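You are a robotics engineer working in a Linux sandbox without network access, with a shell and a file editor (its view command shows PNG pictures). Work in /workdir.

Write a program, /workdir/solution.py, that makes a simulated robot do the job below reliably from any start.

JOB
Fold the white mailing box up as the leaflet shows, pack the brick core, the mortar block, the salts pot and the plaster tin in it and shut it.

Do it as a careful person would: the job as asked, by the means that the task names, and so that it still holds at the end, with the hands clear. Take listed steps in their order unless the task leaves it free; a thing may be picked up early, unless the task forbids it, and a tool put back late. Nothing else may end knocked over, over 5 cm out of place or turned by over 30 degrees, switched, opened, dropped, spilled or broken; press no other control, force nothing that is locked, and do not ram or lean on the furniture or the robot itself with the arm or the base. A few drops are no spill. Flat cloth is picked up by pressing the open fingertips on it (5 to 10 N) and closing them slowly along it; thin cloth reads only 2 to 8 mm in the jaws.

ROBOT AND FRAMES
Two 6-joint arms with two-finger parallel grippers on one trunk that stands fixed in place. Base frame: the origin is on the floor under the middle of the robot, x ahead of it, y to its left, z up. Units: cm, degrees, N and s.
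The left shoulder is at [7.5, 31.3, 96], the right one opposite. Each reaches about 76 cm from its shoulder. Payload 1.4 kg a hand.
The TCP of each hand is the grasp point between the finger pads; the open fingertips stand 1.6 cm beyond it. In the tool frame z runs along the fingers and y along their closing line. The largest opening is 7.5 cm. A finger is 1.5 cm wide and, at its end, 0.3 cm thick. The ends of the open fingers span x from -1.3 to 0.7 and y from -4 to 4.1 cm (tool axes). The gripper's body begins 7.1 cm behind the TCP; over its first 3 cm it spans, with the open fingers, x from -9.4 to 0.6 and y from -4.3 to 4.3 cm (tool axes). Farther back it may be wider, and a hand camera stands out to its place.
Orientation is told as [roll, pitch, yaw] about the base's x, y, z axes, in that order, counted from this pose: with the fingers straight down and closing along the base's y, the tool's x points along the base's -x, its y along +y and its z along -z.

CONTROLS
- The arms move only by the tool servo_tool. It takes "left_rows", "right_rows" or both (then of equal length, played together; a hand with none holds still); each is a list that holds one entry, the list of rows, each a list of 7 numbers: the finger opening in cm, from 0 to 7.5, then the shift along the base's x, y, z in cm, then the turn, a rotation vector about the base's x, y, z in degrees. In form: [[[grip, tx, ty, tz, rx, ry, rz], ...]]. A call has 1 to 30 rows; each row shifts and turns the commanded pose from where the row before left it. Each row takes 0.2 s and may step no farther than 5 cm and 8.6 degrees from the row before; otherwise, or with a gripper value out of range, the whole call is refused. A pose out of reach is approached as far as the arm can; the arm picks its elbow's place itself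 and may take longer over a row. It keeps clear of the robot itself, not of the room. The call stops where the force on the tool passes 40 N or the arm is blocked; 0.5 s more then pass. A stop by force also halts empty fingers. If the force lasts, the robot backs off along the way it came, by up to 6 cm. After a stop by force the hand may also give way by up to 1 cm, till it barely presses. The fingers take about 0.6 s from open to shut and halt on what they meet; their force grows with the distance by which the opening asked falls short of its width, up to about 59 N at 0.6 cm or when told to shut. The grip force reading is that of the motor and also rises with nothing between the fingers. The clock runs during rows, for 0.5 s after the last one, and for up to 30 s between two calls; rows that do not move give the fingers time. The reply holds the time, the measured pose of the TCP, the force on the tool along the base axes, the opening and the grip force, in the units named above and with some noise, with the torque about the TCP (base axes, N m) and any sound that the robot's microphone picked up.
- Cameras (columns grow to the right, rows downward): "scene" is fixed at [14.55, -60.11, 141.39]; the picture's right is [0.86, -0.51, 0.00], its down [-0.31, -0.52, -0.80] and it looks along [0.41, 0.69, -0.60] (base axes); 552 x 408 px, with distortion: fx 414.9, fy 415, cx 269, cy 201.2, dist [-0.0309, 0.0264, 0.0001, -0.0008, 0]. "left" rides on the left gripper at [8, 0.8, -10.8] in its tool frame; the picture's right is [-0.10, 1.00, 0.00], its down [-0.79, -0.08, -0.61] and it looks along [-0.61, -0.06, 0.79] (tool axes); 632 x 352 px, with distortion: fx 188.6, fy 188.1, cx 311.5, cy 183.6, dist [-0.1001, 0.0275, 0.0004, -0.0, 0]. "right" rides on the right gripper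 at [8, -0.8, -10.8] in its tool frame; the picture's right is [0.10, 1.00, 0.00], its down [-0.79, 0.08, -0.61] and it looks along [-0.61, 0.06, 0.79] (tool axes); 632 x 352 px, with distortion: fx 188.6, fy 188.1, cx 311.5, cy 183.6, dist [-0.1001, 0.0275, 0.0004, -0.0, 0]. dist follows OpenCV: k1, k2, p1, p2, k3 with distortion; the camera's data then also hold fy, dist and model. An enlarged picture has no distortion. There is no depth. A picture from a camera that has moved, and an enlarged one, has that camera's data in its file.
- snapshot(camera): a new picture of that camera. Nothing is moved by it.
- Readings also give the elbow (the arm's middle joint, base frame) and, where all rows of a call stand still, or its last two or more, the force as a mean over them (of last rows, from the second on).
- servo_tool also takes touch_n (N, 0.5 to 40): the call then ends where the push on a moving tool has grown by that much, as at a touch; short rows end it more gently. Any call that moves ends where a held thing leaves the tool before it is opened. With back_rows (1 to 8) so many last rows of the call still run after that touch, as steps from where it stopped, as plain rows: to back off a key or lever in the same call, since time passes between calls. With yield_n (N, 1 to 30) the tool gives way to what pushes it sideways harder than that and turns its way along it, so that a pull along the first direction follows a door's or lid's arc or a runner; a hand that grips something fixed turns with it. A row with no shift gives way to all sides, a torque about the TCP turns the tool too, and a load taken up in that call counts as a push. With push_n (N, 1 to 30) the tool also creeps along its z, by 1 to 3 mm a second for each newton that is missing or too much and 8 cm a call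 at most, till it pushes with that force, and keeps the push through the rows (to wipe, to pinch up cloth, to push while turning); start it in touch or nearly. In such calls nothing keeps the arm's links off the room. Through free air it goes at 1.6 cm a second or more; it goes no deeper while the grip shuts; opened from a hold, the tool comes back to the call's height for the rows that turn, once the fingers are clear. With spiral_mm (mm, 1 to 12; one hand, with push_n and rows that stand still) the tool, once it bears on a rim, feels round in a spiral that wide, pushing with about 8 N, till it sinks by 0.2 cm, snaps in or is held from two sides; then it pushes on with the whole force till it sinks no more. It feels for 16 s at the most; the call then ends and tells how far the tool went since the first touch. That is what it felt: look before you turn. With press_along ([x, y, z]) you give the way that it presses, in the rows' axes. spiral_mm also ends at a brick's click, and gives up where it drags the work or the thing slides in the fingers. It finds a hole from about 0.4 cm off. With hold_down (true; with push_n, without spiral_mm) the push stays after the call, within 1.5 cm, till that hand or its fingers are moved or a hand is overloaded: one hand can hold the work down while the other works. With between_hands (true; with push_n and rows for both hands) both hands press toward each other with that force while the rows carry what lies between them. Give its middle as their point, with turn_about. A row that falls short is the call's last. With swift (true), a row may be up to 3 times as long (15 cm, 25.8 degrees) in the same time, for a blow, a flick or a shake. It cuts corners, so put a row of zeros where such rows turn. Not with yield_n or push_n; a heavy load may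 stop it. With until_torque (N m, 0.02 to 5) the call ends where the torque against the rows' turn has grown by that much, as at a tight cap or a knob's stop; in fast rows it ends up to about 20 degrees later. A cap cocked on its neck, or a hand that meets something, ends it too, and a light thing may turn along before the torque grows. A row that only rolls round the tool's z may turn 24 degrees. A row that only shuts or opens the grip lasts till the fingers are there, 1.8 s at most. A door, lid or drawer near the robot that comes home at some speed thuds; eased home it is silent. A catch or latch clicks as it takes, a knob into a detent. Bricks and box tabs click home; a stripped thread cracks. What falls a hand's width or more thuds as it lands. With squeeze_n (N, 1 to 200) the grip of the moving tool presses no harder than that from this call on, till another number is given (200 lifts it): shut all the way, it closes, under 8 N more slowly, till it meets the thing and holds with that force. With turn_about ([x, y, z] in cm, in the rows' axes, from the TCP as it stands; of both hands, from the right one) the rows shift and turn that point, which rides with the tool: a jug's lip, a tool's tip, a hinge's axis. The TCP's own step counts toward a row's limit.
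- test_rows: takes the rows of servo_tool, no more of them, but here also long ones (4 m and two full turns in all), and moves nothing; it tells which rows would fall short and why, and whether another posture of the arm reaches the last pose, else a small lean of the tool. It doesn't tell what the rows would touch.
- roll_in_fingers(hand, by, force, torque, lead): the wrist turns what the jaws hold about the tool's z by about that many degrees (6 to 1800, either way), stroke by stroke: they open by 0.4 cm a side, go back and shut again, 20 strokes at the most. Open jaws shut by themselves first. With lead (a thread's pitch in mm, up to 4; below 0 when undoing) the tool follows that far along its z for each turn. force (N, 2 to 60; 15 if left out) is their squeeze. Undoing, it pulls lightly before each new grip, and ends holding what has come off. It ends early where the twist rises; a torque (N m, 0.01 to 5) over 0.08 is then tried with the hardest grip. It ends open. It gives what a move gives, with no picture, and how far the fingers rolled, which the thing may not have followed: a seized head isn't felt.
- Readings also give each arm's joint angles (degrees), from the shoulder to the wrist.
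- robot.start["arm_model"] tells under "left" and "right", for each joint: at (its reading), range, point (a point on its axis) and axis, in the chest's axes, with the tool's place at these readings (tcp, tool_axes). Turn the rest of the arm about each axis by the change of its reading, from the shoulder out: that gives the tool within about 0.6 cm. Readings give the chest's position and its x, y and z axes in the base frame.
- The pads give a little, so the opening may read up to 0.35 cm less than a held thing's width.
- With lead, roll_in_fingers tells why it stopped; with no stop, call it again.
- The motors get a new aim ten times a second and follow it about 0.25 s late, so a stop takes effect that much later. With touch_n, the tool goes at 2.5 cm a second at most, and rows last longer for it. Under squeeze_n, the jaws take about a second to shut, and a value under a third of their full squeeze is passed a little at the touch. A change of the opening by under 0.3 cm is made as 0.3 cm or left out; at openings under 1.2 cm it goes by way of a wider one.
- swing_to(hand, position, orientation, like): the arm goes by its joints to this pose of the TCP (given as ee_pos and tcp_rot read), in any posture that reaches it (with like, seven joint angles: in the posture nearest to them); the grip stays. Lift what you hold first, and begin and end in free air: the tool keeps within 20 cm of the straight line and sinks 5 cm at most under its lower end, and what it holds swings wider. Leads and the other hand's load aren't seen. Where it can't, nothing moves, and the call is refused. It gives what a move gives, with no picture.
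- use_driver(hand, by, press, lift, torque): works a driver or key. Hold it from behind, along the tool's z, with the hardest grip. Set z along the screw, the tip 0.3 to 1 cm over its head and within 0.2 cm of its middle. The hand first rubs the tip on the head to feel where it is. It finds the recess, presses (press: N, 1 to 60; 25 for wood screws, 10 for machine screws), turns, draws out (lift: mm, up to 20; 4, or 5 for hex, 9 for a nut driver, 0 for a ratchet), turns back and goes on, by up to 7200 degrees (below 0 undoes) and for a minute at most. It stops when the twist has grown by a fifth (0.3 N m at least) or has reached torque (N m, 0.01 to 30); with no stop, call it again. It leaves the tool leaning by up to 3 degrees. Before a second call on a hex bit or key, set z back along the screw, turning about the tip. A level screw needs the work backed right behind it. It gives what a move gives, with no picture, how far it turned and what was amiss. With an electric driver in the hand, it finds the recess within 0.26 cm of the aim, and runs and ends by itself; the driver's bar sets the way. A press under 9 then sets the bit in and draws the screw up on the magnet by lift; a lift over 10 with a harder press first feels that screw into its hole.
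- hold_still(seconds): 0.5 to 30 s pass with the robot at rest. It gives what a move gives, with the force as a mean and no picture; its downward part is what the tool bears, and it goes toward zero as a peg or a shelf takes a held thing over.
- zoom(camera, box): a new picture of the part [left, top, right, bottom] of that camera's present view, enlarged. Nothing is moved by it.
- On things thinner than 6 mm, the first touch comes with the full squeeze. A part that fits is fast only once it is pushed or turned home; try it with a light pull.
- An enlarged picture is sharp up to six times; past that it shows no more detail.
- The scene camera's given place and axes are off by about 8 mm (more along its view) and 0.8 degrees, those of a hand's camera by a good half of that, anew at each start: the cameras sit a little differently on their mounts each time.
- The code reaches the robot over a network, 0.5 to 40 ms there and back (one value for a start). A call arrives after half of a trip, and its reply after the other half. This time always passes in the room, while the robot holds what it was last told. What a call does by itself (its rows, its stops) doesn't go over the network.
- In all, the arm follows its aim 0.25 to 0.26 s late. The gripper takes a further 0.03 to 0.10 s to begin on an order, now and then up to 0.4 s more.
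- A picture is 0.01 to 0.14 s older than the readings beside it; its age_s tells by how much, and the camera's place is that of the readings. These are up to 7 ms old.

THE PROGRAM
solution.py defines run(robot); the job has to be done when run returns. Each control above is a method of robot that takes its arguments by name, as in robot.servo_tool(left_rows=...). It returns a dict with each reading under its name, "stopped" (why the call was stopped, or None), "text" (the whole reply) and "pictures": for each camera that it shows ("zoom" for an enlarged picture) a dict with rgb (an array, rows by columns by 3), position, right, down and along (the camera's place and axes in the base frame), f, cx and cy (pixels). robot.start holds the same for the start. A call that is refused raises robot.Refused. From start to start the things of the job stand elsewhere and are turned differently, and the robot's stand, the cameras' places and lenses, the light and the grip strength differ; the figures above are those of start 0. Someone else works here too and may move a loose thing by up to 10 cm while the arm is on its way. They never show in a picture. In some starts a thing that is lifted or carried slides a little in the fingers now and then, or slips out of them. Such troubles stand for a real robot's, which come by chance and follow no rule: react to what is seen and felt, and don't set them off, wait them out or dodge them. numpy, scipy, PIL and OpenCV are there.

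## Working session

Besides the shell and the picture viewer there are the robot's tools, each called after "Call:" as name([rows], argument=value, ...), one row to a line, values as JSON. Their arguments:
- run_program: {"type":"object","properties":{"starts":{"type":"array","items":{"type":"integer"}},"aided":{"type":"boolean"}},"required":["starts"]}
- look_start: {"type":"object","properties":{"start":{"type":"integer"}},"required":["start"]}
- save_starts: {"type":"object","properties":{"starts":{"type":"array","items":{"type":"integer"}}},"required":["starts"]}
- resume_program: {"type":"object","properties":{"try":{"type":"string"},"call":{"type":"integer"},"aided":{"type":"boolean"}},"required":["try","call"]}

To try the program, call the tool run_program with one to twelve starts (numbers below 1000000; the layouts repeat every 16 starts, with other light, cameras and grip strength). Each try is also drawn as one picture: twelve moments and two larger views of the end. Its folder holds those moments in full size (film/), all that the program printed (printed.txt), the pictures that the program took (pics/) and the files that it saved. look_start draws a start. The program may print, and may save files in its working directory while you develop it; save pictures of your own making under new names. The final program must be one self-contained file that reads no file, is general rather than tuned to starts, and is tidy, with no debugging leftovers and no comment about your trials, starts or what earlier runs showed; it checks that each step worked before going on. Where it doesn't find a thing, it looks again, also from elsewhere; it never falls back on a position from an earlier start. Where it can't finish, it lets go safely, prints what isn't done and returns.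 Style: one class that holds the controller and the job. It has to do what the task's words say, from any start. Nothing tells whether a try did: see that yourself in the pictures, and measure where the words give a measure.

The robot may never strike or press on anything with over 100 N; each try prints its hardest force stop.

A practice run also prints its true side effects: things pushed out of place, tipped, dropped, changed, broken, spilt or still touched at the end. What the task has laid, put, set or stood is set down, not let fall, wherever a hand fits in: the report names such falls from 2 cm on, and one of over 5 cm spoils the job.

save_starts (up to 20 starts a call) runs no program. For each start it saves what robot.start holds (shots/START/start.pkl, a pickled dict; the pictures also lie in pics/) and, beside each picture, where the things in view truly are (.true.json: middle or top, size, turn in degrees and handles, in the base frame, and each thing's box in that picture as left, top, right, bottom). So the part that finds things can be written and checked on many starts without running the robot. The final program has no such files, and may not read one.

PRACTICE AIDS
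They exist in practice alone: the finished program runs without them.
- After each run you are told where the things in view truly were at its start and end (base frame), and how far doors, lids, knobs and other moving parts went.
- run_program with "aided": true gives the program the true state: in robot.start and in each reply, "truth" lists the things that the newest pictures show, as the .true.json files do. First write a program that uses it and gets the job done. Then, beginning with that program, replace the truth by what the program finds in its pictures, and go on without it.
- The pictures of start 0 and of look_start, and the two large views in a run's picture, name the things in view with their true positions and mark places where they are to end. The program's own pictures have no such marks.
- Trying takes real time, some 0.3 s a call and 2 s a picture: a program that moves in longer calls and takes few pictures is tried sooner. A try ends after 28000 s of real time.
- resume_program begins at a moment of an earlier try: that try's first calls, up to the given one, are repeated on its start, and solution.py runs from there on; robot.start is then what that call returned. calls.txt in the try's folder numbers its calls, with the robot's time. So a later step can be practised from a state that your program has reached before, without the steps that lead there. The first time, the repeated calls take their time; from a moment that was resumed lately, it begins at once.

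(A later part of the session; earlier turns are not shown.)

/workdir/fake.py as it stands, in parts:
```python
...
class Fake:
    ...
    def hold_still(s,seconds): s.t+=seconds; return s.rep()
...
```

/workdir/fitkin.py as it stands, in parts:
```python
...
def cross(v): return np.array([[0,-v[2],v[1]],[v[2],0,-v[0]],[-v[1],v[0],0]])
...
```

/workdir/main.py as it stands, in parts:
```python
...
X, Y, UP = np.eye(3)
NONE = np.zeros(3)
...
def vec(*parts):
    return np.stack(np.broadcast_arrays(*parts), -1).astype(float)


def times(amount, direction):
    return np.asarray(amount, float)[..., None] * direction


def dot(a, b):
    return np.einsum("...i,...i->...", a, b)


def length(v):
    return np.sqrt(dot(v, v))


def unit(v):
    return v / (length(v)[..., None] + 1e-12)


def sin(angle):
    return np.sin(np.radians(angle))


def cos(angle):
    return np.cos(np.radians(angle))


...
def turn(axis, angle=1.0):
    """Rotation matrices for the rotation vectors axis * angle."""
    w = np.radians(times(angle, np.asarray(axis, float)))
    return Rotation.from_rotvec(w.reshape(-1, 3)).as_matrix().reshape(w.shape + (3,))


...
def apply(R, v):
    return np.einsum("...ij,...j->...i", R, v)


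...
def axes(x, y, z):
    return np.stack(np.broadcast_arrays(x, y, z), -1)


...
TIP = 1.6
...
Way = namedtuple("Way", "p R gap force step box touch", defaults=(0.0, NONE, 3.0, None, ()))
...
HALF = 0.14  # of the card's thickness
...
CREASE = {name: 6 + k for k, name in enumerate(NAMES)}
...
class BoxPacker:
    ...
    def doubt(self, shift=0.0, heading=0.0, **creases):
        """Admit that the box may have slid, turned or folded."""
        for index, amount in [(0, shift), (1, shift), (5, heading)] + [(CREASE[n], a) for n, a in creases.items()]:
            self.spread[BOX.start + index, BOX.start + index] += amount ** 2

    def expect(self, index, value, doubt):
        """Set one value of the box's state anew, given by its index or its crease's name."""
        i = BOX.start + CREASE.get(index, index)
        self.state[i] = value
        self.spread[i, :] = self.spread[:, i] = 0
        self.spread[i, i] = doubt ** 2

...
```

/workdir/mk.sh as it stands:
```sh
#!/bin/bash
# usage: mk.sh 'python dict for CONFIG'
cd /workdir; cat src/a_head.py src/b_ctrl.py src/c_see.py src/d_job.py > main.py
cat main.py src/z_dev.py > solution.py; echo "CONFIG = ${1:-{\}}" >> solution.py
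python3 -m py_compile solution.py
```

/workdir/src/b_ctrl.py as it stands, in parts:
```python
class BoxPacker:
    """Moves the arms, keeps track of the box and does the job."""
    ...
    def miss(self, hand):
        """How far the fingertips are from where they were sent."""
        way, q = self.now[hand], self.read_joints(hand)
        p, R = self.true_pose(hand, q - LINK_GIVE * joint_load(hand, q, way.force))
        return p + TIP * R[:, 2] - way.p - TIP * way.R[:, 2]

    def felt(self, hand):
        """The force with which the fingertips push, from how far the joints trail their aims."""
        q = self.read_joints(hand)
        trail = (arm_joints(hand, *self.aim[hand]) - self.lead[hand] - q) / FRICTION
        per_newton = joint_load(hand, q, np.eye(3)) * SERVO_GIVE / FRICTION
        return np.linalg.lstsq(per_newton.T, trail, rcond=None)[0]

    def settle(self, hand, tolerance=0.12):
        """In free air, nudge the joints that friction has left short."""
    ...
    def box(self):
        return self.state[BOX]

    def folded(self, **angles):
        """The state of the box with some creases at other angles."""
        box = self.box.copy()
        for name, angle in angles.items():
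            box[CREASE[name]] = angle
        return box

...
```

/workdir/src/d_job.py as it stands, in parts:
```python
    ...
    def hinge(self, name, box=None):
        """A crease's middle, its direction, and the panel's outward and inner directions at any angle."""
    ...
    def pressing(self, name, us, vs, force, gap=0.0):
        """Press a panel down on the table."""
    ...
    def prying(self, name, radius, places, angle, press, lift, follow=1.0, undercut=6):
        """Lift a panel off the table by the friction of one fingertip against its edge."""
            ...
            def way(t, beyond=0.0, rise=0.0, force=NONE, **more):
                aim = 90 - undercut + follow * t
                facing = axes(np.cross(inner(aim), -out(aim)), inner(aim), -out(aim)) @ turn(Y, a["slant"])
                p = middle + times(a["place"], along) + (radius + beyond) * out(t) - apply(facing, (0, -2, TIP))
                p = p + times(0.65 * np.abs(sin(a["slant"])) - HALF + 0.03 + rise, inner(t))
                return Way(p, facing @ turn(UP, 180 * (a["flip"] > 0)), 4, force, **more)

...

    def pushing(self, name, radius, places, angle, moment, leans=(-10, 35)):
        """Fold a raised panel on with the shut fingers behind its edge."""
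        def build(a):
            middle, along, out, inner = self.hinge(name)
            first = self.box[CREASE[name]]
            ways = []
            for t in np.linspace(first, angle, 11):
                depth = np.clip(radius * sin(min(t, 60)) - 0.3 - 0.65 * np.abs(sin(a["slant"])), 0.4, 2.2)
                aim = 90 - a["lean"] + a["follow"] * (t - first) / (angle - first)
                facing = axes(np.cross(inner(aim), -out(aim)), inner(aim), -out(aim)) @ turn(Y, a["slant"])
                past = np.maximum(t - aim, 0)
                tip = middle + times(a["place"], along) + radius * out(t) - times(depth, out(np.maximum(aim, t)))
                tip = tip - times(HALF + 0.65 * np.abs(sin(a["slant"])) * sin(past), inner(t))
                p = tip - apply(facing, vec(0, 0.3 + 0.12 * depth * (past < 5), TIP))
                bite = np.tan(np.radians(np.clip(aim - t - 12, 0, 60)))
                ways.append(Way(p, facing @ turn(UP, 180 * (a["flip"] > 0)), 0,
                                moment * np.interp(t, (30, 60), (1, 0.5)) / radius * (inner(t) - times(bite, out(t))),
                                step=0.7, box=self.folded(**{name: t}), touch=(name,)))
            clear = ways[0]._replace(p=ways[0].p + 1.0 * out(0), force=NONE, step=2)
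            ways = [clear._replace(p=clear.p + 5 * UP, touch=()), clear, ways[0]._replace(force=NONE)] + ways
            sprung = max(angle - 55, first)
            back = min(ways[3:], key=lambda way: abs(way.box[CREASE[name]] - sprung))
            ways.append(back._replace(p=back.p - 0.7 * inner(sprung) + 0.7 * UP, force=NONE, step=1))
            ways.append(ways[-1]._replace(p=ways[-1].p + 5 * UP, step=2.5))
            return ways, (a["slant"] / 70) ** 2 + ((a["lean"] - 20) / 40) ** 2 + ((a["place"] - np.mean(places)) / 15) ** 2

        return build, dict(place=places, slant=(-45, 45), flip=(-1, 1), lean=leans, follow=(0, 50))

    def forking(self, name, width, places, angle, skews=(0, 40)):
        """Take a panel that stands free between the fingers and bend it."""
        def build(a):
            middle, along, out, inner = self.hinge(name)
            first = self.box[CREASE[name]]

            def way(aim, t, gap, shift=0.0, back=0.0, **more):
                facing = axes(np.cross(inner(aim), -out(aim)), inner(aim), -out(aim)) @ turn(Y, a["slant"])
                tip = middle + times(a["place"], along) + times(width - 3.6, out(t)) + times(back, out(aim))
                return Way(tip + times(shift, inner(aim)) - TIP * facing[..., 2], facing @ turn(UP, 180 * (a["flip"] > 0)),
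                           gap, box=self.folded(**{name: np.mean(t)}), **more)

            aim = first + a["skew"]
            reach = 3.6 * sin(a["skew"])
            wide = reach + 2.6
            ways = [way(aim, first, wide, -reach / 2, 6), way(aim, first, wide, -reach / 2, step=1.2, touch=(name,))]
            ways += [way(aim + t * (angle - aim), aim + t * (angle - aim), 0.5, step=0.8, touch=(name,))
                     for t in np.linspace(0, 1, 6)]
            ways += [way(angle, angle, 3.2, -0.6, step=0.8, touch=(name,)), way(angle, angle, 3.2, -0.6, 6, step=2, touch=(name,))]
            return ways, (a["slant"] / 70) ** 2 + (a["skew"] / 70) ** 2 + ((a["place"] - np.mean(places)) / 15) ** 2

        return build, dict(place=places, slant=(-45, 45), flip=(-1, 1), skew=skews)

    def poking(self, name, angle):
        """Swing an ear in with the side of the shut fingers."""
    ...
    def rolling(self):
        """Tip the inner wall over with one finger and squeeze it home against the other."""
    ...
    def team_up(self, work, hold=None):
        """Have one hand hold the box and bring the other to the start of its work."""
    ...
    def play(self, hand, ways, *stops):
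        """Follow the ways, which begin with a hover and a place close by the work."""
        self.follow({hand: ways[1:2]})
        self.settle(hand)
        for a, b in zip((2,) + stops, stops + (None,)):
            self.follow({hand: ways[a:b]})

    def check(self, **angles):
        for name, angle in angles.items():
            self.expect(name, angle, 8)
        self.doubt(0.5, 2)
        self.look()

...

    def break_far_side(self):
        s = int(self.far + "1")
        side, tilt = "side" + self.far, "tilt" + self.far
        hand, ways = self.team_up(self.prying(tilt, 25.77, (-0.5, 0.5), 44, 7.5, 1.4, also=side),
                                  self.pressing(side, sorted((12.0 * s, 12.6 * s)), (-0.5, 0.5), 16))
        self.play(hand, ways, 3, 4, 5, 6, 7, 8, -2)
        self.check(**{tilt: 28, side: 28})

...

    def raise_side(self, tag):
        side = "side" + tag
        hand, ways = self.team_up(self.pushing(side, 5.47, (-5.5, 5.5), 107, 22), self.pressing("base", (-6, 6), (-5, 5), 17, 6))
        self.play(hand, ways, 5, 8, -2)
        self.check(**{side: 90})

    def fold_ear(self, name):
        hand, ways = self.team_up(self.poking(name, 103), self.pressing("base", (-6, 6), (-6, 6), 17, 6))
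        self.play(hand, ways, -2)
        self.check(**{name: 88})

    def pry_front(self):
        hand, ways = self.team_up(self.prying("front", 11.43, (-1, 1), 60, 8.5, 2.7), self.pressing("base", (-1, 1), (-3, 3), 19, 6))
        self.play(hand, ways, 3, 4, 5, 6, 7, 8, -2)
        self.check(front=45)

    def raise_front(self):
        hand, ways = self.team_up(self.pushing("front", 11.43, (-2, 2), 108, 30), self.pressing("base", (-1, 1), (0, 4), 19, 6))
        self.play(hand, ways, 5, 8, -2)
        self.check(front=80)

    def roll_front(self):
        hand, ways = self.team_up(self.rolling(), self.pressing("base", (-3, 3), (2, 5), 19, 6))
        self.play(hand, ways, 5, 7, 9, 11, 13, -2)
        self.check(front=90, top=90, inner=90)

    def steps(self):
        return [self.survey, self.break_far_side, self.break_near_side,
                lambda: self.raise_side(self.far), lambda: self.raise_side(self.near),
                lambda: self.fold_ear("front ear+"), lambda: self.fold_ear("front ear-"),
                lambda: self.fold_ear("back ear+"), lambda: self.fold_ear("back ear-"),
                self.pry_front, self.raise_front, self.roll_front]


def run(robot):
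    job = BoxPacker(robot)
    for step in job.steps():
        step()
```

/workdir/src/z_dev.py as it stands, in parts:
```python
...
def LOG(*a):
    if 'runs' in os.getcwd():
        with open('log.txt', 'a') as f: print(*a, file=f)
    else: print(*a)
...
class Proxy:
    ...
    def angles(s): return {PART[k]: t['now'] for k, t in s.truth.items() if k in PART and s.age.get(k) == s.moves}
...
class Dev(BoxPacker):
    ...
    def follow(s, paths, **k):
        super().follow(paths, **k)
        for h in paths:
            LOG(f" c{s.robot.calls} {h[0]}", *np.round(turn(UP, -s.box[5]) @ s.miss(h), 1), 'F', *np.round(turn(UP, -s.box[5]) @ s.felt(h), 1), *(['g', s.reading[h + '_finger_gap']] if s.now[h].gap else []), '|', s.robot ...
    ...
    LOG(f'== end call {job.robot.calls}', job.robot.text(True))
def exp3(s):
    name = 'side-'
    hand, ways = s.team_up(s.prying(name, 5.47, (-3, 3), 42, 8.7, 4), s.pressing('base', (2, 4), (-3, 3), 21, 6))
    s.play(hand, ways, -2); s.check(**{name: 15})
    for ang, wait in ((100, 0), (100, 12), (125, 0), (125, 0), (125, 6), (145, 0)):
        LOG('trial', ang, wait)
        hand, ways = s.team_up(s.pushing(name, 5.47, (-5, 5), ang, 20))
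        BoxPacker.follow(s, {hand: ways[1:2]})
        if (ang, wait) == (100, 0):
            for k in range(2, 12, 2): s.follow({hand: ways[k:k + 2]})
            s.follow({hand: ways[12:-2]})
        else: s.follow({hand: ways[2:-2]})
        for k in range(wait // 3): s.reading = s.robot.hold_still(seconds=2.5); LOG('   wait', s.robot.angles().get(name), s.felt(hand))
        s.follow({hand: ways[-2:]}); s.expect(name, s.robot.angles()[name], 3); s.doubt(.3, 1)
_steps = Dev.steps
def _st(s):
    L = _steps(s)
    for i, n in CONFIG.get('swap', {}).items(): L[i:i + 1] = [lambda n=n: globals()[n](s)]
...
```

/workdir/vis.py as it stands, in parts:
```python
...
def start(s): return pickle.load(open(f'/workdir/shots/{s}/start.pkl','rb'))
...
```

View /workdir/start0/pics/000_scene.png

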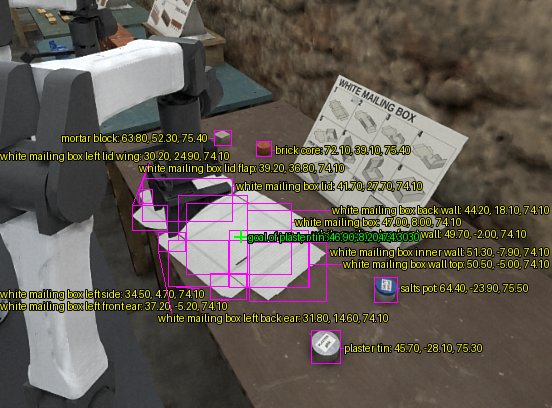

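```bash
cd /workdir; python3 - <<'E'
import re
s=open('src/d_job.py').read()
a=s.index('    def pushing('); b=s.index('    def forking(')
new='''    def pushing(self, name, radius, places, angle, moment, leans=(-10, 35)):
        """Fold a raised panel on: the shut fingers lift its edge and then slide down behind it."""
        def build(a):
            middle, along, out, inner = self.hinge(name)
            first = self.box[CREASE[name]]
            corner = 0.65 * np.abs(sin(a["slant"]))
            ways = []
            for t in np.linspace(first, angle, 13):
                depth = np.minimum(np.interp(t, (45, 80, 110, 140), (0.9, radius - 2.9, radius - 3, radius - 3.5)),
                                   np.maximum(radius * sin(min(t, 60)) - 0.35 - corner, 0.4))
                if first > 35:
                    depth = np.minimum(np.interp(t, (110, 140), (radius - 3, radius - 3.5)), radius * sin(min(t, 90)) - 2)
                aim = 90 - a["lean"] + a["follow"] * (t - first) / (angle - first)
                facing = axes(np.cross(inner(aim), -out(aim)), inner(aim), -out(aim)) @ turn(Y, a["slant"])
                past = np.maximum(t - aim, 0)
                tip = middle + times(a["place"], along) + radius * out(t) - times(depth, out(np.maximum(aim, t)))
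                tip = tip - times(HALF + corner * sin(past), inner(t))
                p = tip - apply(facing, vec(0, 0.3 + 0.12 * depth * (past < 5), TIP))
                bite = np.tan(np.radians(np.clip(aim - t - 12, 0, 60)))
                lever = radius - depth * (past > 0)
                force = times(moment * np.interp(t, (35, 70), (1, 0.5)) / lever, inner(t) - times(bite, out(t)))
                ways.append(Way(p, facing @ turn(UP, 180 * (a["flip"] > 0)), 0, force,
                                step=0.7, box=self.folded(**{name: t}), touch=(name,)))
            clear = ways[0]._replace(p=ways[0].p + 1.0 * out(0), force=NONE, step=2)
            ways = [clear._replace(p=clear.p + 5 * UP, touch=()), clear, ways[0]._replace(force=NONE)] + ways
            sprung = max(angle - 60, first)
            back = min(ways[3:], key=lambda way: abs(way.box[CREASE[name]] - sprung))
            ways.append(back._replace(p=back.p - 0.7 * inner(sprung) + 0.7 * UP, force=NONE, step=1))
            ways.append(ways[-1]._replace(p=ways[-1].p + 5 * UP, step=2.5))
            return ways, (a["slant"] / 70) ** 2 + ((a["lean"] - 20) / 40) ** 2 + ((a["place"] - np.mean(places)) / 15) ** 2

        return build, dict(place=places, slant=(-45, 45), flip=(-1, 1), lean=leans, follow=(0, 50))

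'''
s=s[:a]+new+s[b:]
open('src/d_job.py','w').write(s)
s=open('src/z_dev.py').read()
a=s.index('def exp3'); b=s.index('_steps = Dev.steps')
s=s[:a]+'''def exp3(s):
    name = 'side-'
    hand, ways = s.team_up(s.prying(name, 5.47, (-3, 3), 42, 8.7, 4), s.pressing('base', (2, 4), (-3, 3), 21, 6))
    s.play(hand, ways, -2); s.check(**{name: 15})
    for i, (ang, wait) in enumerate(((95, 0), (95, 20), (115, 0), (115, 0), (135, 0), (135, 10), (150, 0))):
        LOG('trial', ang, wait)
        hand, ways = s.team_up(s.pushing(name, 5.47, (-5, 5), ang, 24))
        BoxPacker.follow(s, {hand: ways[1:2]})
        if i == 0:
            for k in range(2, 14, 2): s.follow({hand: ways[k:k + 2]})
            s.follow({hand: ways[14:-2]})
        else: s.follow({hand: ways[2:-2]})
        for k in range(wait // 5): s.reading = s.robot.hold_still(seconds=5); LOG('   wait', s.robot.angles().get(name), s.felt(hand))
        s.follow({hand: ways[-2:]}); LOG('   rest', s.robot.angles().get(name))
        if wait: s.robot.hold_still(seconds=10); LOG('   rest', s.robot.angles().get(name))
        s.expect(name, s.robot.angles()[name], 3); s.doubt(.3, 1)
'''+s[b:]
open('src/z_dev.py','w').write(s)
E
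./mk.sh "{'resume':'017_start12/state1','swap':{1:'exp3'},'until':2,'cheat':True}"
```

```text
(no output)
```

Call:
resume_program(try="017_start12", call=31, aided=true)

```text
start 12: the program ran to its end; ended at 202 s after 78 calls; force stops 0; side effects: lab box is still touched; picture: runs/023_start12/film.png
truly, at the start (base frame, cm): white mailing box middle [44.7, -0.7, 74.1], turned 23.0 degrees; brick core middle [41.2, 47.7, 75.4], turned -167.0 degrees; white mailing box inside top [44.7, -0.5, 74.3], turned 23.0 degrees; mortar block middle [61.8, 45.7, 75.4], turned 29.0 degrees; salts pot middle [58.8, -26.2, 75.5], turned 160.0 degrees; plaster tin middle [33.2, -27.1, 75.3], turned -158.0 degrees; white mailing box left side middle [32.8, -5.7, 74.1], turned to 0.0 degrees (shut 90.0, open 0.0); white mailing box left front ear middle [36.8, -15.1, 74.1], turned to -0.0 degrees (shut 90.0, open 0.0); white mailing box left back ear middle [28.9, 3.8, 74.1], turned to 0.0 degrees (shut 90.0, open 0.0); white mailing box front wall middle [48.8, -10.3, 74.1], turned to -0.0 degrees (shut 90.0, open 0.0); white mailing box wall top middle [50.0, -13.1, 74.1], turned to -0.0 degrees (shut 90.0, open 0.0); white mailing box left lid wing middle [25.9, 13.8, 74.1], turned to 0.0 degrees (shut 90.0, open 0.0); white mailing box lid middle [36.9, 18.1, 74.1], turned to 0.0 degrees (shut 90.0, open 0.0); white mailing box inner wall middle [51.1, -15.9, 74.1], turned to -0.0 degrees (shut 90.0, open 0.0); white mailing box lid flap middle [33.2, 26.8, 74.1], turned to 0.0 degrees (shut 90.0, open 0.0); white mailing box back wall middle [40.7, 9.0, 74.1], turned to -0.0 degrees (shut 90.0, open 0.0)
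truly, at the end (base frame, cm): white mailing box middle [45.4, -0.4, 74.1], turned 24.0 degrees; brick core middle [41.2, 47.7, 75.4], turned -167.0 degrees; white mailing box inside top [45.3, -0.2, 74.3], turned 24.0 degrees; mortar block middle [61.8, 45.7, 75.4], turned 29.0 degrees; salts pot middle [58.8, -26.2, 75.5], turned 160.0 degrees; plaster tin middle [33.2, -27.1, 75.3], turned -158.0 degrees; white mailing box left side middle [35.7, -4.6, 76.9], turned to 80.2 degrees (shut 90.0, open 0.0); white mailing box back wall middle [41.2, 9.2, 74.1], turned to 0.0 degrees (shut 90.0, open 0.0); white mailing box right side middle [57.2, 4.8, 74.2], turned to 0.0 degrees (shut 90.0, open 0.0); white mailing box right back ear middle [53.1, 14.2, 74.2], turned to 0.0 degrees (shut 90.0, open 0.0); white mailing box left front ear middle [39.8, -14.0, 76.9], turned to -0.7 degrees (shut 90.0, open 0.0); white mailing box left back ear middle [31.5, 4.7, 76.9], turned to -0.7 degrees (shut 90.0, open 0.0); white mailing box front wall middle [49.6, -9.9, 74.2], turned to 0.0 degrees (shut 90.0, open 0.0); white mailing box right front ear middle [61.3, -4.6, 74.2], turned to 0.0 degrees (shut 90.0, open 0.0); white mailing box lid middle [37.2, 18.2, 74.2], turned to -0.0 degrees (shut 90.0, open 0.0); white mailing box wall top middle [50.8, -12.7, 74.2], turned to -0.0 degrees (shut 90.0, open 0.0)
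truly, parts that move: white mailing box left side turns from 90 (shut) to 0 (open) degrees: 0 at the start, 0 to 140.6 on the way, 80.2 at the end; white mailing box left front ear turns from 90 (shut) to 0 (open) degrees: -0 at the start, -11.2 to -0 on the way, -0.7 at the end; white mailing box left back ear turns from 90 (shut) to 0 (open) degrees: 0 at the start, -11.2 to 0 on the way, -0.7 at the end; white mailing box front wall turns from 90 (shut) to 0 (open) degrees: -0 at the start, -0 to -0 on the way, 0 at the end; white mailing box wall top turns from 90 (shut) to 0 (open) degrees: -0 at the start, -0 to -0 on the way, -0 at the end; white mailing box left lid wing turns from 90 (shut) to 0 (open) degrees: 0 at the start, 0 to 0 on the way, 0 at the end; white mailing box lid turns from 90 (shut) to 0 (open) degrees: 0 at the start, 0 to 0 on the way, -0 at the end; white mailing box inner wall turns from 90 (shut) to 0 (open) degrees: -0 at the start, -0 to -0 on the way, -0 at the end
```

```bash
cd /workdir; cat runs/023_start12/log.txt | cut -c1-200
```

```text
== 1 <lambda> call 31
  plan right 2.4 {right:{place:-0.6 slant:30.8 flip:-0.2} left:{u:4.0 v:2.8 heading:-123.1 lean:-34.1 tip:0.0}}
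 c34 l 0.1 -0.2 0.4 F 0.4 0.4 -21.6 g 5.86 | at=44.7,-0.7,23/0
 c38 look 488/506 44.9 -0.2 23.2   
 c39 r -0.2 0.1 -0.1 F 0.3 -0.4 0.4 g 3.89 | 
 c42 r -0.1 -0.4 -0.3 F 9.0 0.7 -1.8 g 4.0 | s-=38 at=44.9,-0.6,23/0
 c43 r -0.1 -0.2 -0.4 F 0.5 0.0 1.1 g 3.89 | s-=14
 c46 look 440/453 44.9 -0.2 23.0   
trial 95 0
  plan right 0.1 {right:{place:1.6 slant:0.6 flip:-0.7 lean:19.2 follow:7.9}}
 c50 look 511/528 45.0 -0.2 23.1   
 c52 r -0.3 -0.3 -0.1 F 5.9 0.5 1.3 | 
 c53 r -0.2 -0.2 0.1 F 5.7 0.8 -0.1 | s-=29
 c54 r -0.2 -0.2 -0.0 F 4.3 0.4 0.7 | s-=40
 c55 r -0.9 -0.2 -0.3 F 4.1 0.2 0.5 | s-=42
 c56 r -2.4 -0.2 -0.7 F 5.0 0.1 -0.7 | s-=36
 c57 r -3.9 -0.2 -1.2 F 8.6 -0.0 -1.0 | s-=28
 c58 r -4.8 -0.2 -1.2 F 9.3 -0.2 -2.0 | 
 c59 r 0.0 -0.2 0.1 F 0.3 0.5 -1.4 | s-=19 at=45.0,-0.6,23/0
   rest 18.6
trial 95 20
  plan right 0.1 {right:{place:1.4 slant:0.2 flip:-0.3 lean:19.7 follow:1.0}}
 c63 look 505/529 45.1 -0.2 23.2   
 c65 r -5.1 -0.0 -1.9 F 9.4 -0.8 -1.2 | s-=22
   wait 22.2 [ 8.93  3.2  -1.91]
   wait 22.4 [ 8.88  3.31 -2.28]
   wait 22.6 [ 8.77  3.29 -2.  ]
   wait 22.9 [ 8.78  3.48 -2.63]
 c70 r -0.0 -0.0 0.1 F -0.1 -0.1 -0.2 | at=45.3,-0.4,23/0
   rest 20.9
   rest 20.9
trial 115 0
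  plan right 0.1 {right:{place:1.5 slant:0.7 flip:-0.9 lean:20.1 follow:0.0}}
 c75 look 498/520 45.4 -0.0 23.8   
 c77 r -6.2 -0.1 -2.4 F 9.3 -0.8 -1.2 | s-=16 at=45.3,-0.4,24/0
 c78 r 0.0 0.0 0.1 F 0.0 0.1 -0.2 | s-=23
   rest 23.0
trial 115 0
  plan right 0.1 {right:{place:1.1 slant:-0.3 flip:-0.5 lean:20.6 follow:3.2}}
 c82 look 493/518 45.5 -0.0 23.9   
 c84 r -6.2 -0.1 -2.3 F 9.3 -1.0 -1.0 | s-=16
 c85 r 0.2 0.1 0.2 F 0.6 0.3 -1.5 | s-=24
   rest 24.2
trial 135 0
  plan right 0.1 {right:{place:1.5 slant:0.3 flip:-0.2 lean:21.0 follow:0.0}}
 c89 look 498/519 45.5 -0.1 23.9   
 c91 r -7.3 0.0 -2.6 F 9.3 -1.0 -3.2 | s-=8 at=45.4,-0.4,24/0
 c92 r -0.2 0.1 -0.0 F -0.8 -0.8 1.4 | s-=24
   rest 23.8
trial 135 10
  plan right 0.1 {right:{place:1.4 slant:0.2 flip:-1.0 lean:21.3 follow:0.0}}
 c96 look 496/520 45.6 -0.0 24.0   
 c98 r 0.2 0.2 0.1 F 2.1 -0.5 -2.6 | s-=132
   wait 131.9 [ 2.18  0.46 -2.91]
   wait 132.1 [ 2.17  0.45 -2.88]
 c101 r 0.1 -0.0 0.2 F 0.1 0.1 -0.8 | s-=78
   rest 78.1
   rest 78.1
trial 150 0
  plan right 0.1 {right:{place:1.3 slant:0.4 flip:-0.7 lean:19.6 follow:0.6}}
 c106 look 511/539 45.6 -0.1 24.0   
 c108 r 0.9 0.1 1.1 F 2.5 0.7 -6.8 | be-=-11 fe-=-11 s-=141
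 c109 r 0.1 0.0 -0.0 F -0.1 -0.1 -0.2 | be-=-1 fe-=-1 s-=80
   rest 80.2
== end call 109 be-=-1 fe-=-1 s-=80 at=45.4,-0.4,24/0
```

```bash
cd /workdir
python3 - <<'E'
s=open('src/d_job.py').read()
a=s.index('    def pushing('); b=s.index('    def forking(')
new='''    def pushing(self, name, radius, places, angle, moment, deep=2.4):
        """Fold a raised panel on: the shut fingers lift its edge and then slide down behind it."""
        def build(a):
            middle, along, out, inner = self.hinge(name)
            first = self.box[CREASE[name]]
            twist = turn(Y, a["slant"]) @ turn(UP, a["spin"])
            flat, narrow = np.abs(cos(a["spin"])), np.abs(sin(a["spin"]))
            ways = []
            for t in np.linspace(first, angle, 13):
                aim = 90 - a["lean"] + a["follow"] * (t - first) / (angle - first)
                R = axes(np.cross(inner(aim), -out(aim)), inner(aim), -out(aim)) @ twist
                steep = aim + 10 * flat - t
                lowest = 0.65 * np.abs(R[..., 2, 0]) + 0.3 * np.abs(R[..., 2, 1])
                depth = np.interp(steep, (-15, 20), (deep, 1.0)) - 0.015 * max(t - 100, 0)
                depth = np.minimum(depth, np.maximum(radius * sin(min(t, 60)) - 0.15 - lowest, 0.4))
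                touching = np.maximum(aim, t)
                proud = 0.65 * np.abs(dot(R[..., 0], inner(touching))) + 0.3 * np.abs(dot(R[..., 1], inner(touching)))
                tip = middle + times(a["place"], along) + radius * out(t) - times(depth, out(touching))
                tip = tip - times(HALF + proud + 0.12 * depth * flat * (steep > 5), inner(touching))
                bite = np.tan(np.radians(np.clip(steep - 25, 0, 60)))
                lever = radius - depth * (steep < 0)
                force = times(moment * np.interp(t, (45, 85), (1, 0.55)) / lever, inner(t) - times(bite, out(t)))
                ways.append(Way(tip - TIP * R[..., 2], R, 0, force, step=0.7, box=self.folded(**{name: t}), touch=(name,)))
            clear = ways[0]._replace(p=ways[0].p + 1.0 * out(0), force=NONE, step=2)
            ways = [clear._replace(p=clear.p + 5 * UP, touch=()), clear, ways[0]._replace(force=NONE)] + ways
            sprung = max(0.55 * angle, first)
            back = min(ways[3:], key=lambda way: abs(way.box[CREASE[name]] - sprung))
            ways.append(back._replace(p=back.p - 0.7 * inner(sprung) + 0.7 * UP, force=NONE, step=1))
            ways.append(ways[-1]._replace(p=ways[-1].p + 5 * UP, step=2.5))
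            return ways, (a["slant"] / 70) ** 2 + ((a["lean"] - 25) / 45) ** 2 + ((a["place"] - np.mean(places)) / 15) ** 2

        return build, dict(place=places, slant=(-45, 45), spin=(-10, 190), lean=(-10, 35), follow=(-20, 50))

'''
s=s[:a]+new+s[b:]
a=s.index('    def check(')
s=s[:a]+'''    def bend(self, hand, ways):
        """Play the ways in short stretches, and suit the force to the crease's stiffness."""
        self.follow({hand: ways[1:2]})
        self.settle(hand)
        self.follow({hand: ways[2:4]})
        for i in range(4, len(ways) - 2, 2):
            stretch = [way._replace(force=self.stiffness * way.force) for way in ways[i:min(i + 2, len(ways) - 2)]]
            self.follow({hand: stretch})
            lag = -dot(self.miss(hand), unit(stretch[-1].p - ways[i - 1].p))
            if lag > 3:
                break
            self.stiffness = np.clip(self.stiffness + 0.8 * lag / max(length(stretch[-1].force), 3), 0.6, 1.5)
        self.follow({hand: ways[-2:]})

'''+s[a:]
a=s.index('    def break_far_side(')
s=s[:a]+'''    def raise_side(self, tag):
        side, s = "side" + tag, int(tag + "1")
        self.stiffness = 1
        hand, ways = self.team_up(self.prying(side, 5.47, (-3, 3), 42, 8.7, 4),
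                                  self.pressing("base", sorted((-1 * s, -4 * s)), (-3, 3), 21, 6))
        self.play(hand, ways, -2)
        self.check(**{side: 15})
        hand, ways = self.team_up(self.pushing(side, 5.47, (-5, 5), 133, 24))
        self.bend(hand, ways)
        self.check(**{side: 76})

    def fold_ear(self, name):
        hand, ways = self.team_up(self.poking(name, 145), self.pressing("base", (-6, 6), (-6, 6), 17, 6))
        self.play(hand, ways, 4, 6, 8, -2)
        self.check(**{name: 82})

    def pry_front(self):
        hand, ways = self.team_up(self.prying("front", 11.43, (-1, 1), 40, 6, 2.7), self.pressing("base", (-1, 1), (-2, 3), 19, 6))
        self.play(hand, ways, -2)
        self.check(front=8)

    def raise_front(self):
        hand, ways = self.team_up(self.pushing("front", 11.43, (-2, 2), 100, 32), self.pressing("base", (-1, 1), (0, 4), 19, 6))
        self.bend(hand, ways)
        self.check(front=50)

    def roll_front(self):
        hand, ways = self.team_up(self.rolling(), self.pressing("base", (-3, 3), (2, 5), 19, 6))
        self.play(hand, ways, 5, 7, 9, 11, 13, -2)
        self.check(front=90, top=90, inner=90)

    def steps(self):
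        return [self.survey, lambda: self.raise_side(self.near), lambda: self.raise_side(self.far),
                lambda: self.fold_ear("front ear+"), lambda: self.fold_ear("front ear-"),
                lambda: self.fold_ear("back ear+"), lambda: self.fold_ear("back ear-"),
                self.pry_front, self.raise_front, self.roll_front]


def run(robot):
    job = BoxPacker(robot)
    for step in job.steps():
        step()
'''
open('src/d_job.py','w').write(s)
s=open('src/z_dev.py').read()
a=s.index('def exp3'); b=s.index('_steps = Dev.steps')
s=s[:a]+s[b:]
open('src/z_dev.py','w').write(s)
E
./mk.sh "{'until':7,'cheat':True}"; python3 fake.py 12 | grep -E "plan|==|Error|Set" | cut -c1-220
```

```text
== 0 survey call 0
== 1 <lambda> call 17
  plan right 1.9 {right:{place:1.6 slant:29.1 flip:-0.6} left:{u:3.2 v:3.0 heading:-117.0 lean:-26.8 tip:0.0}}
  plan right 0.1 {right:{place:1.5 slant:5.3 spin:-0.9 lean:22.5 follow:-5.1}}
== 2 <lambda> call 33
  plan left 2.7 {left:{place:1.3 slant:32.6 flip:0.8} right:{u:-4.0 v:0.3 heading:27.5 lean:-31.4 tip:0.0}}
  plan left 0.6 {left:{place:2.6 slant:26.9 spin:190.0 lean:-1.1 follow:-16.2}}
== 3 <lambda> call 51
  plan right 1.5 {right:{about x:19.2 about y:-31.2 heading:45.3} left:{u:-1.5 v:6.0 heading:-42.0 lean:-31.2 tip:0.0}}
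== 4 <lambda> call 62
  plan right 0.3 {right:{about x:17.1 about y:-8.6 heading:-34.1} left:{u:-0.9 v:6.0 heading:3.0 lean:-5.2 tip:0.0}}
== 5 <lambda> call 73
  plan left 0.7 {left:{about x:-17.0 about y:-7.4 heading:23.6} right:{u:-3.2 v:-3.0 heading:86.4 lean:-19.8 tip:0.0}}
== 6 <lambda> call 84
  plan left 0.6 {left:{about x:-19.3 about y:-7.0 heading:65.2} right:{u:-0.4 v:-6.0 heading:8.8 lean:-9.2 tip:0.0}}
== end call 94 at=44.7,-0.7,23/0
```

```bash
cd /workdir; ./mk.sh "{'resume':'017_start12/state1','until':7,'cheat':True}"
```

```text
(no output)
```

Call:
resume_program(try="017_start12", call=31, aided=true)

```text
start 12: the program ran to its end; ended at 248 s after 154 calls; force stops 0; side effects: lab box is still touched; lab box front is still touched; picture: runs/024_start12/film.png
truly, at the start (base frame, cm): white mailing box middle [44.7, -0.7, 74.1], turned 23.0 degrees; brick core middle [41.2, 47.7, 75.4], turned -167.0 degrees; white mailing box inside top [44.7, -0.5, 74.3], turned 23.0 degrees; mortar block middle [61.8, 45.7, 75.4], turned 29.0 degrees; salts pot middle [58.8, -26.2, 75.5], turned 160.0 degrees; plaster tin middle [33.2, -27.1, 75.3], turned -158.0 degrees; white mailing box left side middle [32.8, -5.7, 74.1], turned to 0.0 degrees (shut 90.0, open 0.0); white mailing box left front ear middle [36.8, -15.1, 74.1], turned to -0.0 degrees (shut 90.0, open 0.0); white mailing box left back ear middle [28.9, 3.8, 74.1], turned to 0.0 degrees (shut 90.0, open 0.0); white mailing box front wall middle [48.8, -10.3, 74.1], turned to -0.0 degrees (shut 90.0, open 0.0); white mailing box wall top middle [50.0, -13.1, 74.1], turned to -0.0 degrees (shut 90.0, open 0.0); white mailing box left lid wing middle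 [25.9, 13.8, 74.1], turned to 0.0 degrees (shut 90.0, open 0.0); white mailing box lid middle [36.9, 18.1, 74.1], turned to 0.0 degrees (shut 90.0, open 0.0); white mailing box inner wall middle [51.1, -15.9, 74.1], turned to -0.0 degrees (shut 90.0, open 0.0); white mailing box lid flap middle [33.2, 26.8, 74.1], turned to 0.0 degrees (shut 90.0, open 0.0); white mailing box back wall middle [40.7, 9.0, 74.1], turned to -0.0 degrees (shut 90.0, open 0.0)
truly, at the end (base frame, cm): white mailing box middle [44.9, -0.6, 74.1], turned 23.0 degrees; brick core middle [41.2, 47.7, 75.4], turned -167.0 degrees; white mailing box inside top [44.8, -0.5, 74.3], turned 23.0 degrees; mortar block middle [61.8, 45.7, 75.4], turned 29.0 degrees; salts pot middle [58.8, -26.2, 75.5], turned 160.0 degrees; plaster tin middle [33.2, -27.1, 75.3], turned -158.0 degrees; white mailing box front wall middle [49.0, -10.2, 74.1], turned to -0.0 degrees (shut 90.0, open 0.0); white mailing box wall top middle [50.2, -13.1, 74.2], turned to 0.1 degrees (shut 90.0, open 0.0); white mailing box left back ear middle [32.8, 3.0, 78.1], turned to 74.8 degrees (shut 90.0, open 0.0); white mailing box inner wall middle [51.4, -15.9, 74.2], turned to 0.1 degrees (shut 90.0, open 0.0); white mailing box left front ear middle [39.1, -11.8, 78.1], turned to 76.2 degrees (shut 90.0, open 0.0); white mailing box left side middle [33.9, -5.3, 76.3], turned to 50.4 degrees (shut 90.0, open 0.0); white mailing box right front ear middle [60.7, -5.1, 74.5], turned to 0.0 degrees (shut 90.0, open 0.0); white mailing box right side middle [56.8, 4.4, 74.5], turned to 8.2 degrees (shut 90.0, open 0.0); white mailing box back wall middle [40.8, 9.0, 74.1], turned to -0.0 degrees (shut 90.0, open 0.0);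 white mailing box left lid wing middle [26.0, 13.8, 74.2], turned to 0.0 degrees (shut 90.0, open 0.0)
truly, parts that move: white mailing box left side turns from 90 (shut) to 0 (open) degrees: 0 at the start, 0 to 125.7 on the way, 50.4 at the end; white mailing box left front ear turns from 90 (shut) to 0 (open) degrees: -0 at the start, -0 to 150.8 on the way, 76.2 at the end; white mailing box left back ear turns from 90 (shut) to 0 (open) degrees: 0 at the start, -0.1 to 147.8 on the way, 74.8 at the end; white mailing box front wall turns from 90 (shut) to 0 (open) degrees: -0 at the start, -0 to -0 on the way, -0 at the end; white mailing box wall top turns from 90 (shut) to 0 (open) degrees: -0 at the start, -0 to 0.1 on the way, 0.1 at the end; white mailing box left lid wing turns from 90 (shut) to 0 (open) degrees: 0 at the start, 0 to 0 on the way, 0 at the end; white mailing box lid turns from 90 (shut) to 0 (open) degrees: 0 at the start, 0 to 0 on the way, 0 at the end; white mailing box inner wall turns from 90 (shut) to 0 (open) degrees: -0 at the start, -0 to 0.1 on the way, 0.1 at the end
```

```bash
cd /workdir; cat runs/024_start12/log.txt | cut -c1-200
```

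```text
== 1 <lambda> call 31
  plan right 2.5 {right:{place:-0.7 slant:30.0 flip:-0.7} left:{u:3.2 v:2.8 heading:-126.2 lean:-34.4 tip:0.0}}
 c34 l 0.3 -0.1 0.4 F 0.2 0.1 -22.5 g 5.97 | at=44.7,-0.7,23/0
 c38 look 485/500 44.9 -0.2 23.2   
 c39 r -0.1 0.1 -0.2 F 0.0 -0.8 0.9 g 3.89 | 
 c43 r -0.1 -0.3 -0.2 F 9.0 0.9 -3.4 g 4.0 | s-=40 at=44.8,-0.6,23/0
 c44 r -0.2 -0.2 -0.4 F -0.0 0.0 1.2 g 3.89 | s-=15
 c47 look 442/455 44.9 -0.3 23.0   
  plan right 0.1 {right:{place:1.4 slant:5.1 spin:-4.1 lean:19.9 follow:-3.0}}
 c51 look 523/538 44.9 -0.2 23.0   
 c52 r -0.3 -0.0 -0.2 F -0.8 -0.7 2.4 | 
 c54 r -0.3 -0.0 -0.1 F 4.9 0.0 2.1 | 
 c55 r -0.1 0.0 0.2 F 4.6 0.5 0.1 | s-=37
 c56 r -0.3 0.0 0.0 F 3.2 -0.2 1.5 | s-=54
 c57 r 0.3 0.1 0.3 F 3.0 0.0 -0.7 | s-=80
 c58 r 0.1 0.1 0.1 F 3.8 -0.3 -1.2 | s-=95
 c59 r -0.2 0.1 0.0 F 3.0 -0.6 -1.2 | s-=106
 c60 r -0.3 0.2 -0.0 F 2.0 -0.7 -1.9 | s-=126
 c61 r 0.1 0.4 0.2 F -0.2 -0.8 0.4 | s-=62
 c64 look 492/566 44.9 -0.3 23.0   
== 2 <lambda> call 64
 c65 l -0.0 0.0 0.0 F 0.1 -0.3 -0.5 g 5.99 | 
  plan left 2.2 {left:{place:0.8 slant:35.0 flip:0.1} right:{u:-4.0 v:-3.0 heading:49.5 lean:-30.7 tip:0.0}}
 c67 look 248/300 44.9 -0.3 23.0  | OFF s-=66(62)
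 c68 r -0.7 -0.2 0.2 F 0.0 0.1 -24.7 g 5.89 | 
 c72 look 543/642 45.1 -0.2 23.4   
 c73 l 0.1 0.1 -0.2 F 0.0 -0.5 -0.6 g 4.1 | 
 c78 l 0.1 -0.3 0.4 F -9.6 0.9 -2.4 g 3.97 | s+=40
 c79 l 0.1 -0.0 -0.0 F -0.6 0.5 0.8 g 3.89 | s+=15
 c82 look 526/614 45.1 -0.2 23.4   
  plan left 0.7 {left:{place:2.9 slant:25.0 spin:190.0 lean:-1.4 follow:-20.0}}
 c86 look 562/657 45.1 -0.2 23.4   
 c87 l -0.3 0.2 -0.4 F -0.3 0.5 1.8 | 
 c92 l -0.6 -0.1 0.9 F -7.3 -0.5 -0.2 | s+=26
 c93 l -0.9 0.0 0.8 F -4.0 -0.4 -0.3 | s+=47
 c94 l -2.0 -0.4 0.7 F -0.1 -0.6 -2.0 | s+=20
 c95 l -1.7 0.4 -0.4 F 0.3 -0.1 1.0 | 
 c96 l -2.0 0.5 -0.3 F 0.0 0.1 0.5 | 
 c97 l -1.6 0.2 -0.2 F -0.1 -0.3 -1.0 | 
 c98 l -1.3 0.4 -0.5 F 0.0 -0.2 0.1 | 
 c99 l 0.3 0.1 0.1 F -0.3 -0.4 -0.4 | 
 c102 look 547/821 45.0 -0.3 23.1  | OFF s+=91(20)
== 3 <lambda> call 102
 c103 r 0.1 -0.3 0.1 F 0.8 0.4 -1.7 g 5.89 | 
  plan right 2.3 {right:{about x:3.5 about y:-21.1 heading:-89.1} left:{u:-2.2 v:5.8 heading:-49.2 lean:-33.3 tip:0.0}}
 c107 l -0.4 0.5 0.3 F 1.1 -2.5 -21.3 g 6.05 | 
 c111 look 395/414 45.2 -0.3 23.4   
 c112 r 0.5 -0.2 2.4 F 4.5 0.8 -6.8 | s+=0
 c117 r 0.5 0.5 0.4 F -1.8 -0.3 1.7 | s+=9 at=44.9,-0.6,23/0
 c118 r -0.4 1.2 -0.3 F -1.5 -0.3 2.7 | 
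 c119 r -0.6 1.2 -0.5 F -0.4 -0.1 1.1 | 
 c120 r -0.8 0.6 -0.9 F -0.6 -0.1 1.3 | 
 c121 r -0.3 0.3 -0.5 F -1.1 -0.6 1.9 | 
 c124 look 388/437 45.3 -0.3 23.7  | OFF s+=20(9) fe+=80(-0)
== 4 <lambda> call 124
 c125 l 0.0 -0.1 0.1 F 0.4 -1.0 -1.3 g 6.05 | at=44.9,-0.7,23/0
  plan right 0.2 {right:{about x:3.1 about y:1.4 heading:-62.4} left:{u:5.5 v:5.0 heading:-28.1 lean:-9.5 tip:0.0}}
 c129 l 0.1 0.1 0.4 F 0.4 -0.6 -18.5 g 6.05 | 
 c133 look 502/526 45.3 -0.2 23.5   
 c134 r -0.3 0.3 -0.1 F -0.2 -0.9 2.3 | 
 c137 r 0.3 0.3 0.1 F 0.5 -0.3 1.5 | fe-=11 s-=77
 c138 r -0.1 0.4 -0.1 F 0.2 0.4 2.1 | fe-=53 s-=79
 c139 r -0.4 0.5 -0.3 F -0.4 0.3 1.9 | fe-=111 s-=58
 c140 r -0.9 0.3 -0.3 F -0.6 0.0 0.3 | fe-=151 s-=51
 c141 r 0.0 -0.1 -0.4 F -0.5 -0.3 1.4 | fe-=77 at=44.9,-0.6,23/0
 c144 look 365/458 45.1 -0.3 23.2  | OFF s-=63(51) fe-=82(76)
== 5 <lambda> call 144
 c145 l 0.2 0.3 -0.1 F -0.1 -0.4 -0.2 g 6.05 | 
  plan left 2.4 {left:{about x:0.9 about y:-5.3 heading:80.6} right:{u:-5.8 v:0.8 heading:10.9 lean:-21.0 tip:0.0}}
 c149 r -0.3 0.0 0.6 F 0.1 -0.6 -20.3 g 6.08 | 
 c153 look 541/574 45.2 -0.3 23.4   
 c154 l 0.2 -0.1 2.9 F 1.9 -3.2 -9.2 | s+=0
 c159 l 0.6 -0.4 0.6 F 0.2 -1.3 -2.1 | s+=7
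 c160 l 0.2 -0.9 0.5 F 0.2 -0.6 -0.5 | 
 c161 l 0.0 -1.0 0.2 F 0.3 -0.5 -0.5 | 
 c162 l -0.1 -0.4 -0.2 F 0.1 -0.1 -0.1 | 
 c163 l 0.2 0.2 -0.1 F 0.3 -0.9 -1.4 | 
 c166 look 660/725 45.3 -0.2 23.7  | OFF be+=78(-0)
== 6 <lambda> call 166
 c167 r -0.3 0.1 -0.1 F 0.0 -0.1 0.3 g 6.1 | 
  plan left 0.9 {left:{about x:-21.5 about y:-1.7 heading:65.7} right:{u:1.5 v:-6.0 heading:76.7 lean:-13.2 tip:0.0}}
 c171 r -0.3 -0.0 0.7 F -0.7 -0.1 -18.8 g 6.08 | 
 c175 look 432/507 45.2 -0.2 23.5   
 c176 l -0.3 0.0 -0.1 F 0.9 0.9 1.9 | 
 c178 l 0.5 -0.5 0.4 F 0.4 -1.7 -1.4 | be-=22 s-=66
 c179 l 0.0 -0.2 0.2 F 0.7 -1.4 0.2 | be-=56
 c180 l -0.1 -0.1 0.1 F -0.0 -1.5 0.1 | be-=107 s-=58
 c181 l -0.3 -0.1 -0.0 F -0.4 -0.7 -0.7 | be-=148 s-=51
 c182 l 0.0 0.1 0.2 F -0.2 -1.3 -1.8 | be-=75
 c185 look 537/579 45.2 -0.2 23.6  | OFF be-=83(75)
== end call 185 be-=75 fe-=76 s-=50 s+=8 at=44.9,-0.6,23/0
```

```bash
cd /workdir
python3 - <<'E'
s=open('src/d_job.py').read()
s=s.replace('''                depth = np.interp(steep, (-15, 20), (deep, 1.0)) - 0.015 * max(t - 100, 0)
                depth = np.minimum(depth, np.maximum(radius * sin(min(t, 60)) - 0.15 - lowest, 0.4))
''','''                depth = np.interp(steep, (-15, 20), (deep, np.clip(radius * sin(min(first, 60)) - 0.5, 0.6, deep)))
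                depth = np.minimum(depth, radius * sin(min(t, 60)) - 0.1 - lowest) - 0.015 * max(t - 100, 0)
''').replace("np.interp(t, (45, 85), (1, 0.55))","np.interp(t, (45, 100), (1, 0.65))")
open('src/d_job.py','w').write(s)
s=open('src/z_dev.py').read()
b=s.index('_steps = Dev.steps')
s=s[:b]+'''def hold(s, t):
    while t > 0: s.reading = s.robot.hold_still(seconds=min(t, 30)); t -= 30
def exp3(s):
  for name, sg in (('side+', 1), ('side-', -1)):
    hand, ways = s.team_up(s.prying(name, 5.47, (-3, 3), 50, 8.7, 4), s.pressing('base', sorted((-2 * sg, -4 * sg)), (-3, 3), 21, 6))
    BoxPacker.follow(s, {hand: ways[1:2]}); s.settle(hand); s.follow({hand: ways[2:-2]}); hold(s, 10); LOG('  held', s.robot.angles().get(name))
    s.follow({hand: ways[-2:]}); s.check(**{name: 24}); s.stiffness = 1
    for i, (ang, wait) in enumerate(((130, 5), (130, 10), (130, 30), (130, 60)) if sg < 0 else ((130, 30),)):
        LOG('trial', ang, wait)
        hand, ways = s.team_up(s.pushing(name, 5.47, (-5, 5), ang, 17))
        BoxPacker.follow(s, {hand: ways[1:2]})
        if i == 0:
            s.settle(hand)
            for k in range(2, 14, 2): s.follow({hand: ways[k:k + 2]})
            s.follow({hand: ways[14:-2]})
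        else: s.follow({hand: ways[2:-2]})
        hold(s, wait); LOG('  held', s.robot.angles().get(name))
        s.follow({hand: ways[-2:]}); LOG('   rest', s.robot.angles().get(name))
        s.expect(name, s.robot.angles()[name], 3); s.doubt(.3, 1)
'''+s[b:]
open('src/z_dev.py','w').write(s)
E
./mk.sh "{'resume':'017_start12/state1','swap':{1:'exp3'},'until':2,'cheat':True}"
```

```text
(no output)
```

Call:
resume_program(try="017_start12", call=31, aided=true)

```text
start 12: the program ran to its end; ended at 146 s after 38 calls; force stops 0; side effects: lab box is still touched; picture: runs/025_start12/film.png
truly, at the start (base frame, cm): white mailing box middle [44.7, -0.7, 74.1], turned 23.0 degrees; brick core middle [41.2, 47.7, 75.4], turned -167.0 degrees; white mailing box inside top [44.7, -0.5, 74.3], turned 23.0 degrees; mortar block middle [61.8, 45.7, 75.4], turned 29.0 degrees; salts pot middle [58.8, -26.2, 75.5], turned 160.0 degrees; plaster tin middle [33.2, -27.1, 75.3], turned -158.0 degrees; white mailing box left side middle [32.8, -5.7, 74.1], turned to 0.0 degrees (shut 90.0, open 0.0); white mailing box left front ear middle [36.8, -15.1, 74.1], turned to -0.0 degrees (shut 90.0, open 0.0); white mailing box left back ear middle [28.9, 3.8, 74.1], turned to 0.0 degrees (shut 90.0, open 0.0); white mailing box front wall middle [48.8, -10.3, 74.1], turned to -0.0 degrees (shut 90.0, open 0.0); white mailing box wall top middle [50.0, -13.1, 74.1], turned to -0.0 degrees (shut 90.0, open 0.0); white mailing box left lid wing middle [25.9, 13.8, 74.1], turned to 0.0 degrees (shut 90.0, open 0.0); white mailing box lid middle [36.9, 18.1, 74.1], turned to 0.0 degrees (shut 90.0, open 0.0); white mailing box inner wall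 middle [51.1, -15.9, 74.1], turned to -0.0 degrees (shut 90.0, open 0.0); white mailing box lid flap middle [33.2, 26.8, 74.1], turned to 0.0 degrees (shut 90.0, open 0.0); white mailing box back wall middle [40.7, 9.0, 74.1], turned to -0.0 degrees (shut 90.0, open 0.0)
truly, at the end (base frame, cm): white mailing box middle [44.7, -0.6, 74.1], turned 23.0 degrees; brick core middle [41.2, 47.7, 75.4], turned -167.0 degrees; white mailing box inside top [44.6, -0.5, 74.3], turned 23.0 degrees; mortar block middle [61.8, 45.7, 75.4], turned 29.0 degrees; salts pot middle [58.8, -26.2, 75.5], turned 160.0 degrees; plaster tin middle [33.2, -27.1, 75.3], turned -158.0 degrees; white mailing box front wall middle [48.8, -10.2, 74.1], turned to 0.0 degrees (shut 90.0, open 0.0); white mailing box right side middle [55.2, 3.8, 76.6], turned to 63.4 degrees (shut 90.0, open 0.0); white mailing box wall top middle [50.0, -13.1, 74.2], turned to -0.0 degrees (shut 90.0, open 0.0); white mailing box right front ear middle [59.2, -5.7, 76.6], turned to 0.0 degrees (shut 90.0, open 0.0); white mailing box back wall middle [40.7, 9.0, 74.1], turned to 0.0 degrees (shut 90.0, open 0.0); white mailing box inner wall middle [51.1, -15.9, 74.2], turned to -0.0 degrees (shut 90.0, open 0.0); white mailing box right back ear middle [51.2, 13.2, 76.6], turned to 0.0 degrees (shut 90.0, open 0.0); white mailing box left side middle [32.8, -5.6, 74.2], turned to 0.0 degrees (shut 90.0, open 0.0); white mailing box left front ear middle [36.8, -15.1, 74.2], turned to 0.0 degrees (shut 90.0, open 0.0); white mailing box left back ear middle [28.8, 3.8, 74.2], turned to 0.0 degrees (shut 90.0, open 0.0)
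truly, parts that move: white mailing box left side turns from 90 (shut) to 0 (open) degrees: 0 at the start, 0 to 0 on the way, 0 at the end; white mailing box left front ear turns from 90 (shut) to 0 (open) degrees: -0 at the start, -0 to -0 on the way, 0 at the end; white mailing box left back ear turns from 90 (shut) to 0 (open) degrees: 0 at the start, 0 to 0 on the way, 0 at the end; white mailing box front wall turns from 90 (shut) to 0 (open) degrees: -0 at the start, -0 to -0 on the way, 0 at the end; white mailing box wall top turns from 90 (shut) to 0 (open) degrees: -0 at the start, -0 to -0 on the way, -0 at the end; white mailing box left lid wing turns from 90 (shut) to 0 (open) degrees: 0 at the start, 0 to 0 on the way, 0 at the end; white mailing box lid turns from 90 (shut) to 0 (open) degrees: 0 at the start, 0 to 0 on the way, 0 at the end; white mailing box inner wall turns from 90 (shut) to 0 (open) degrees: -0 at the start, -0 to -0 on the way, -0 at the end
```

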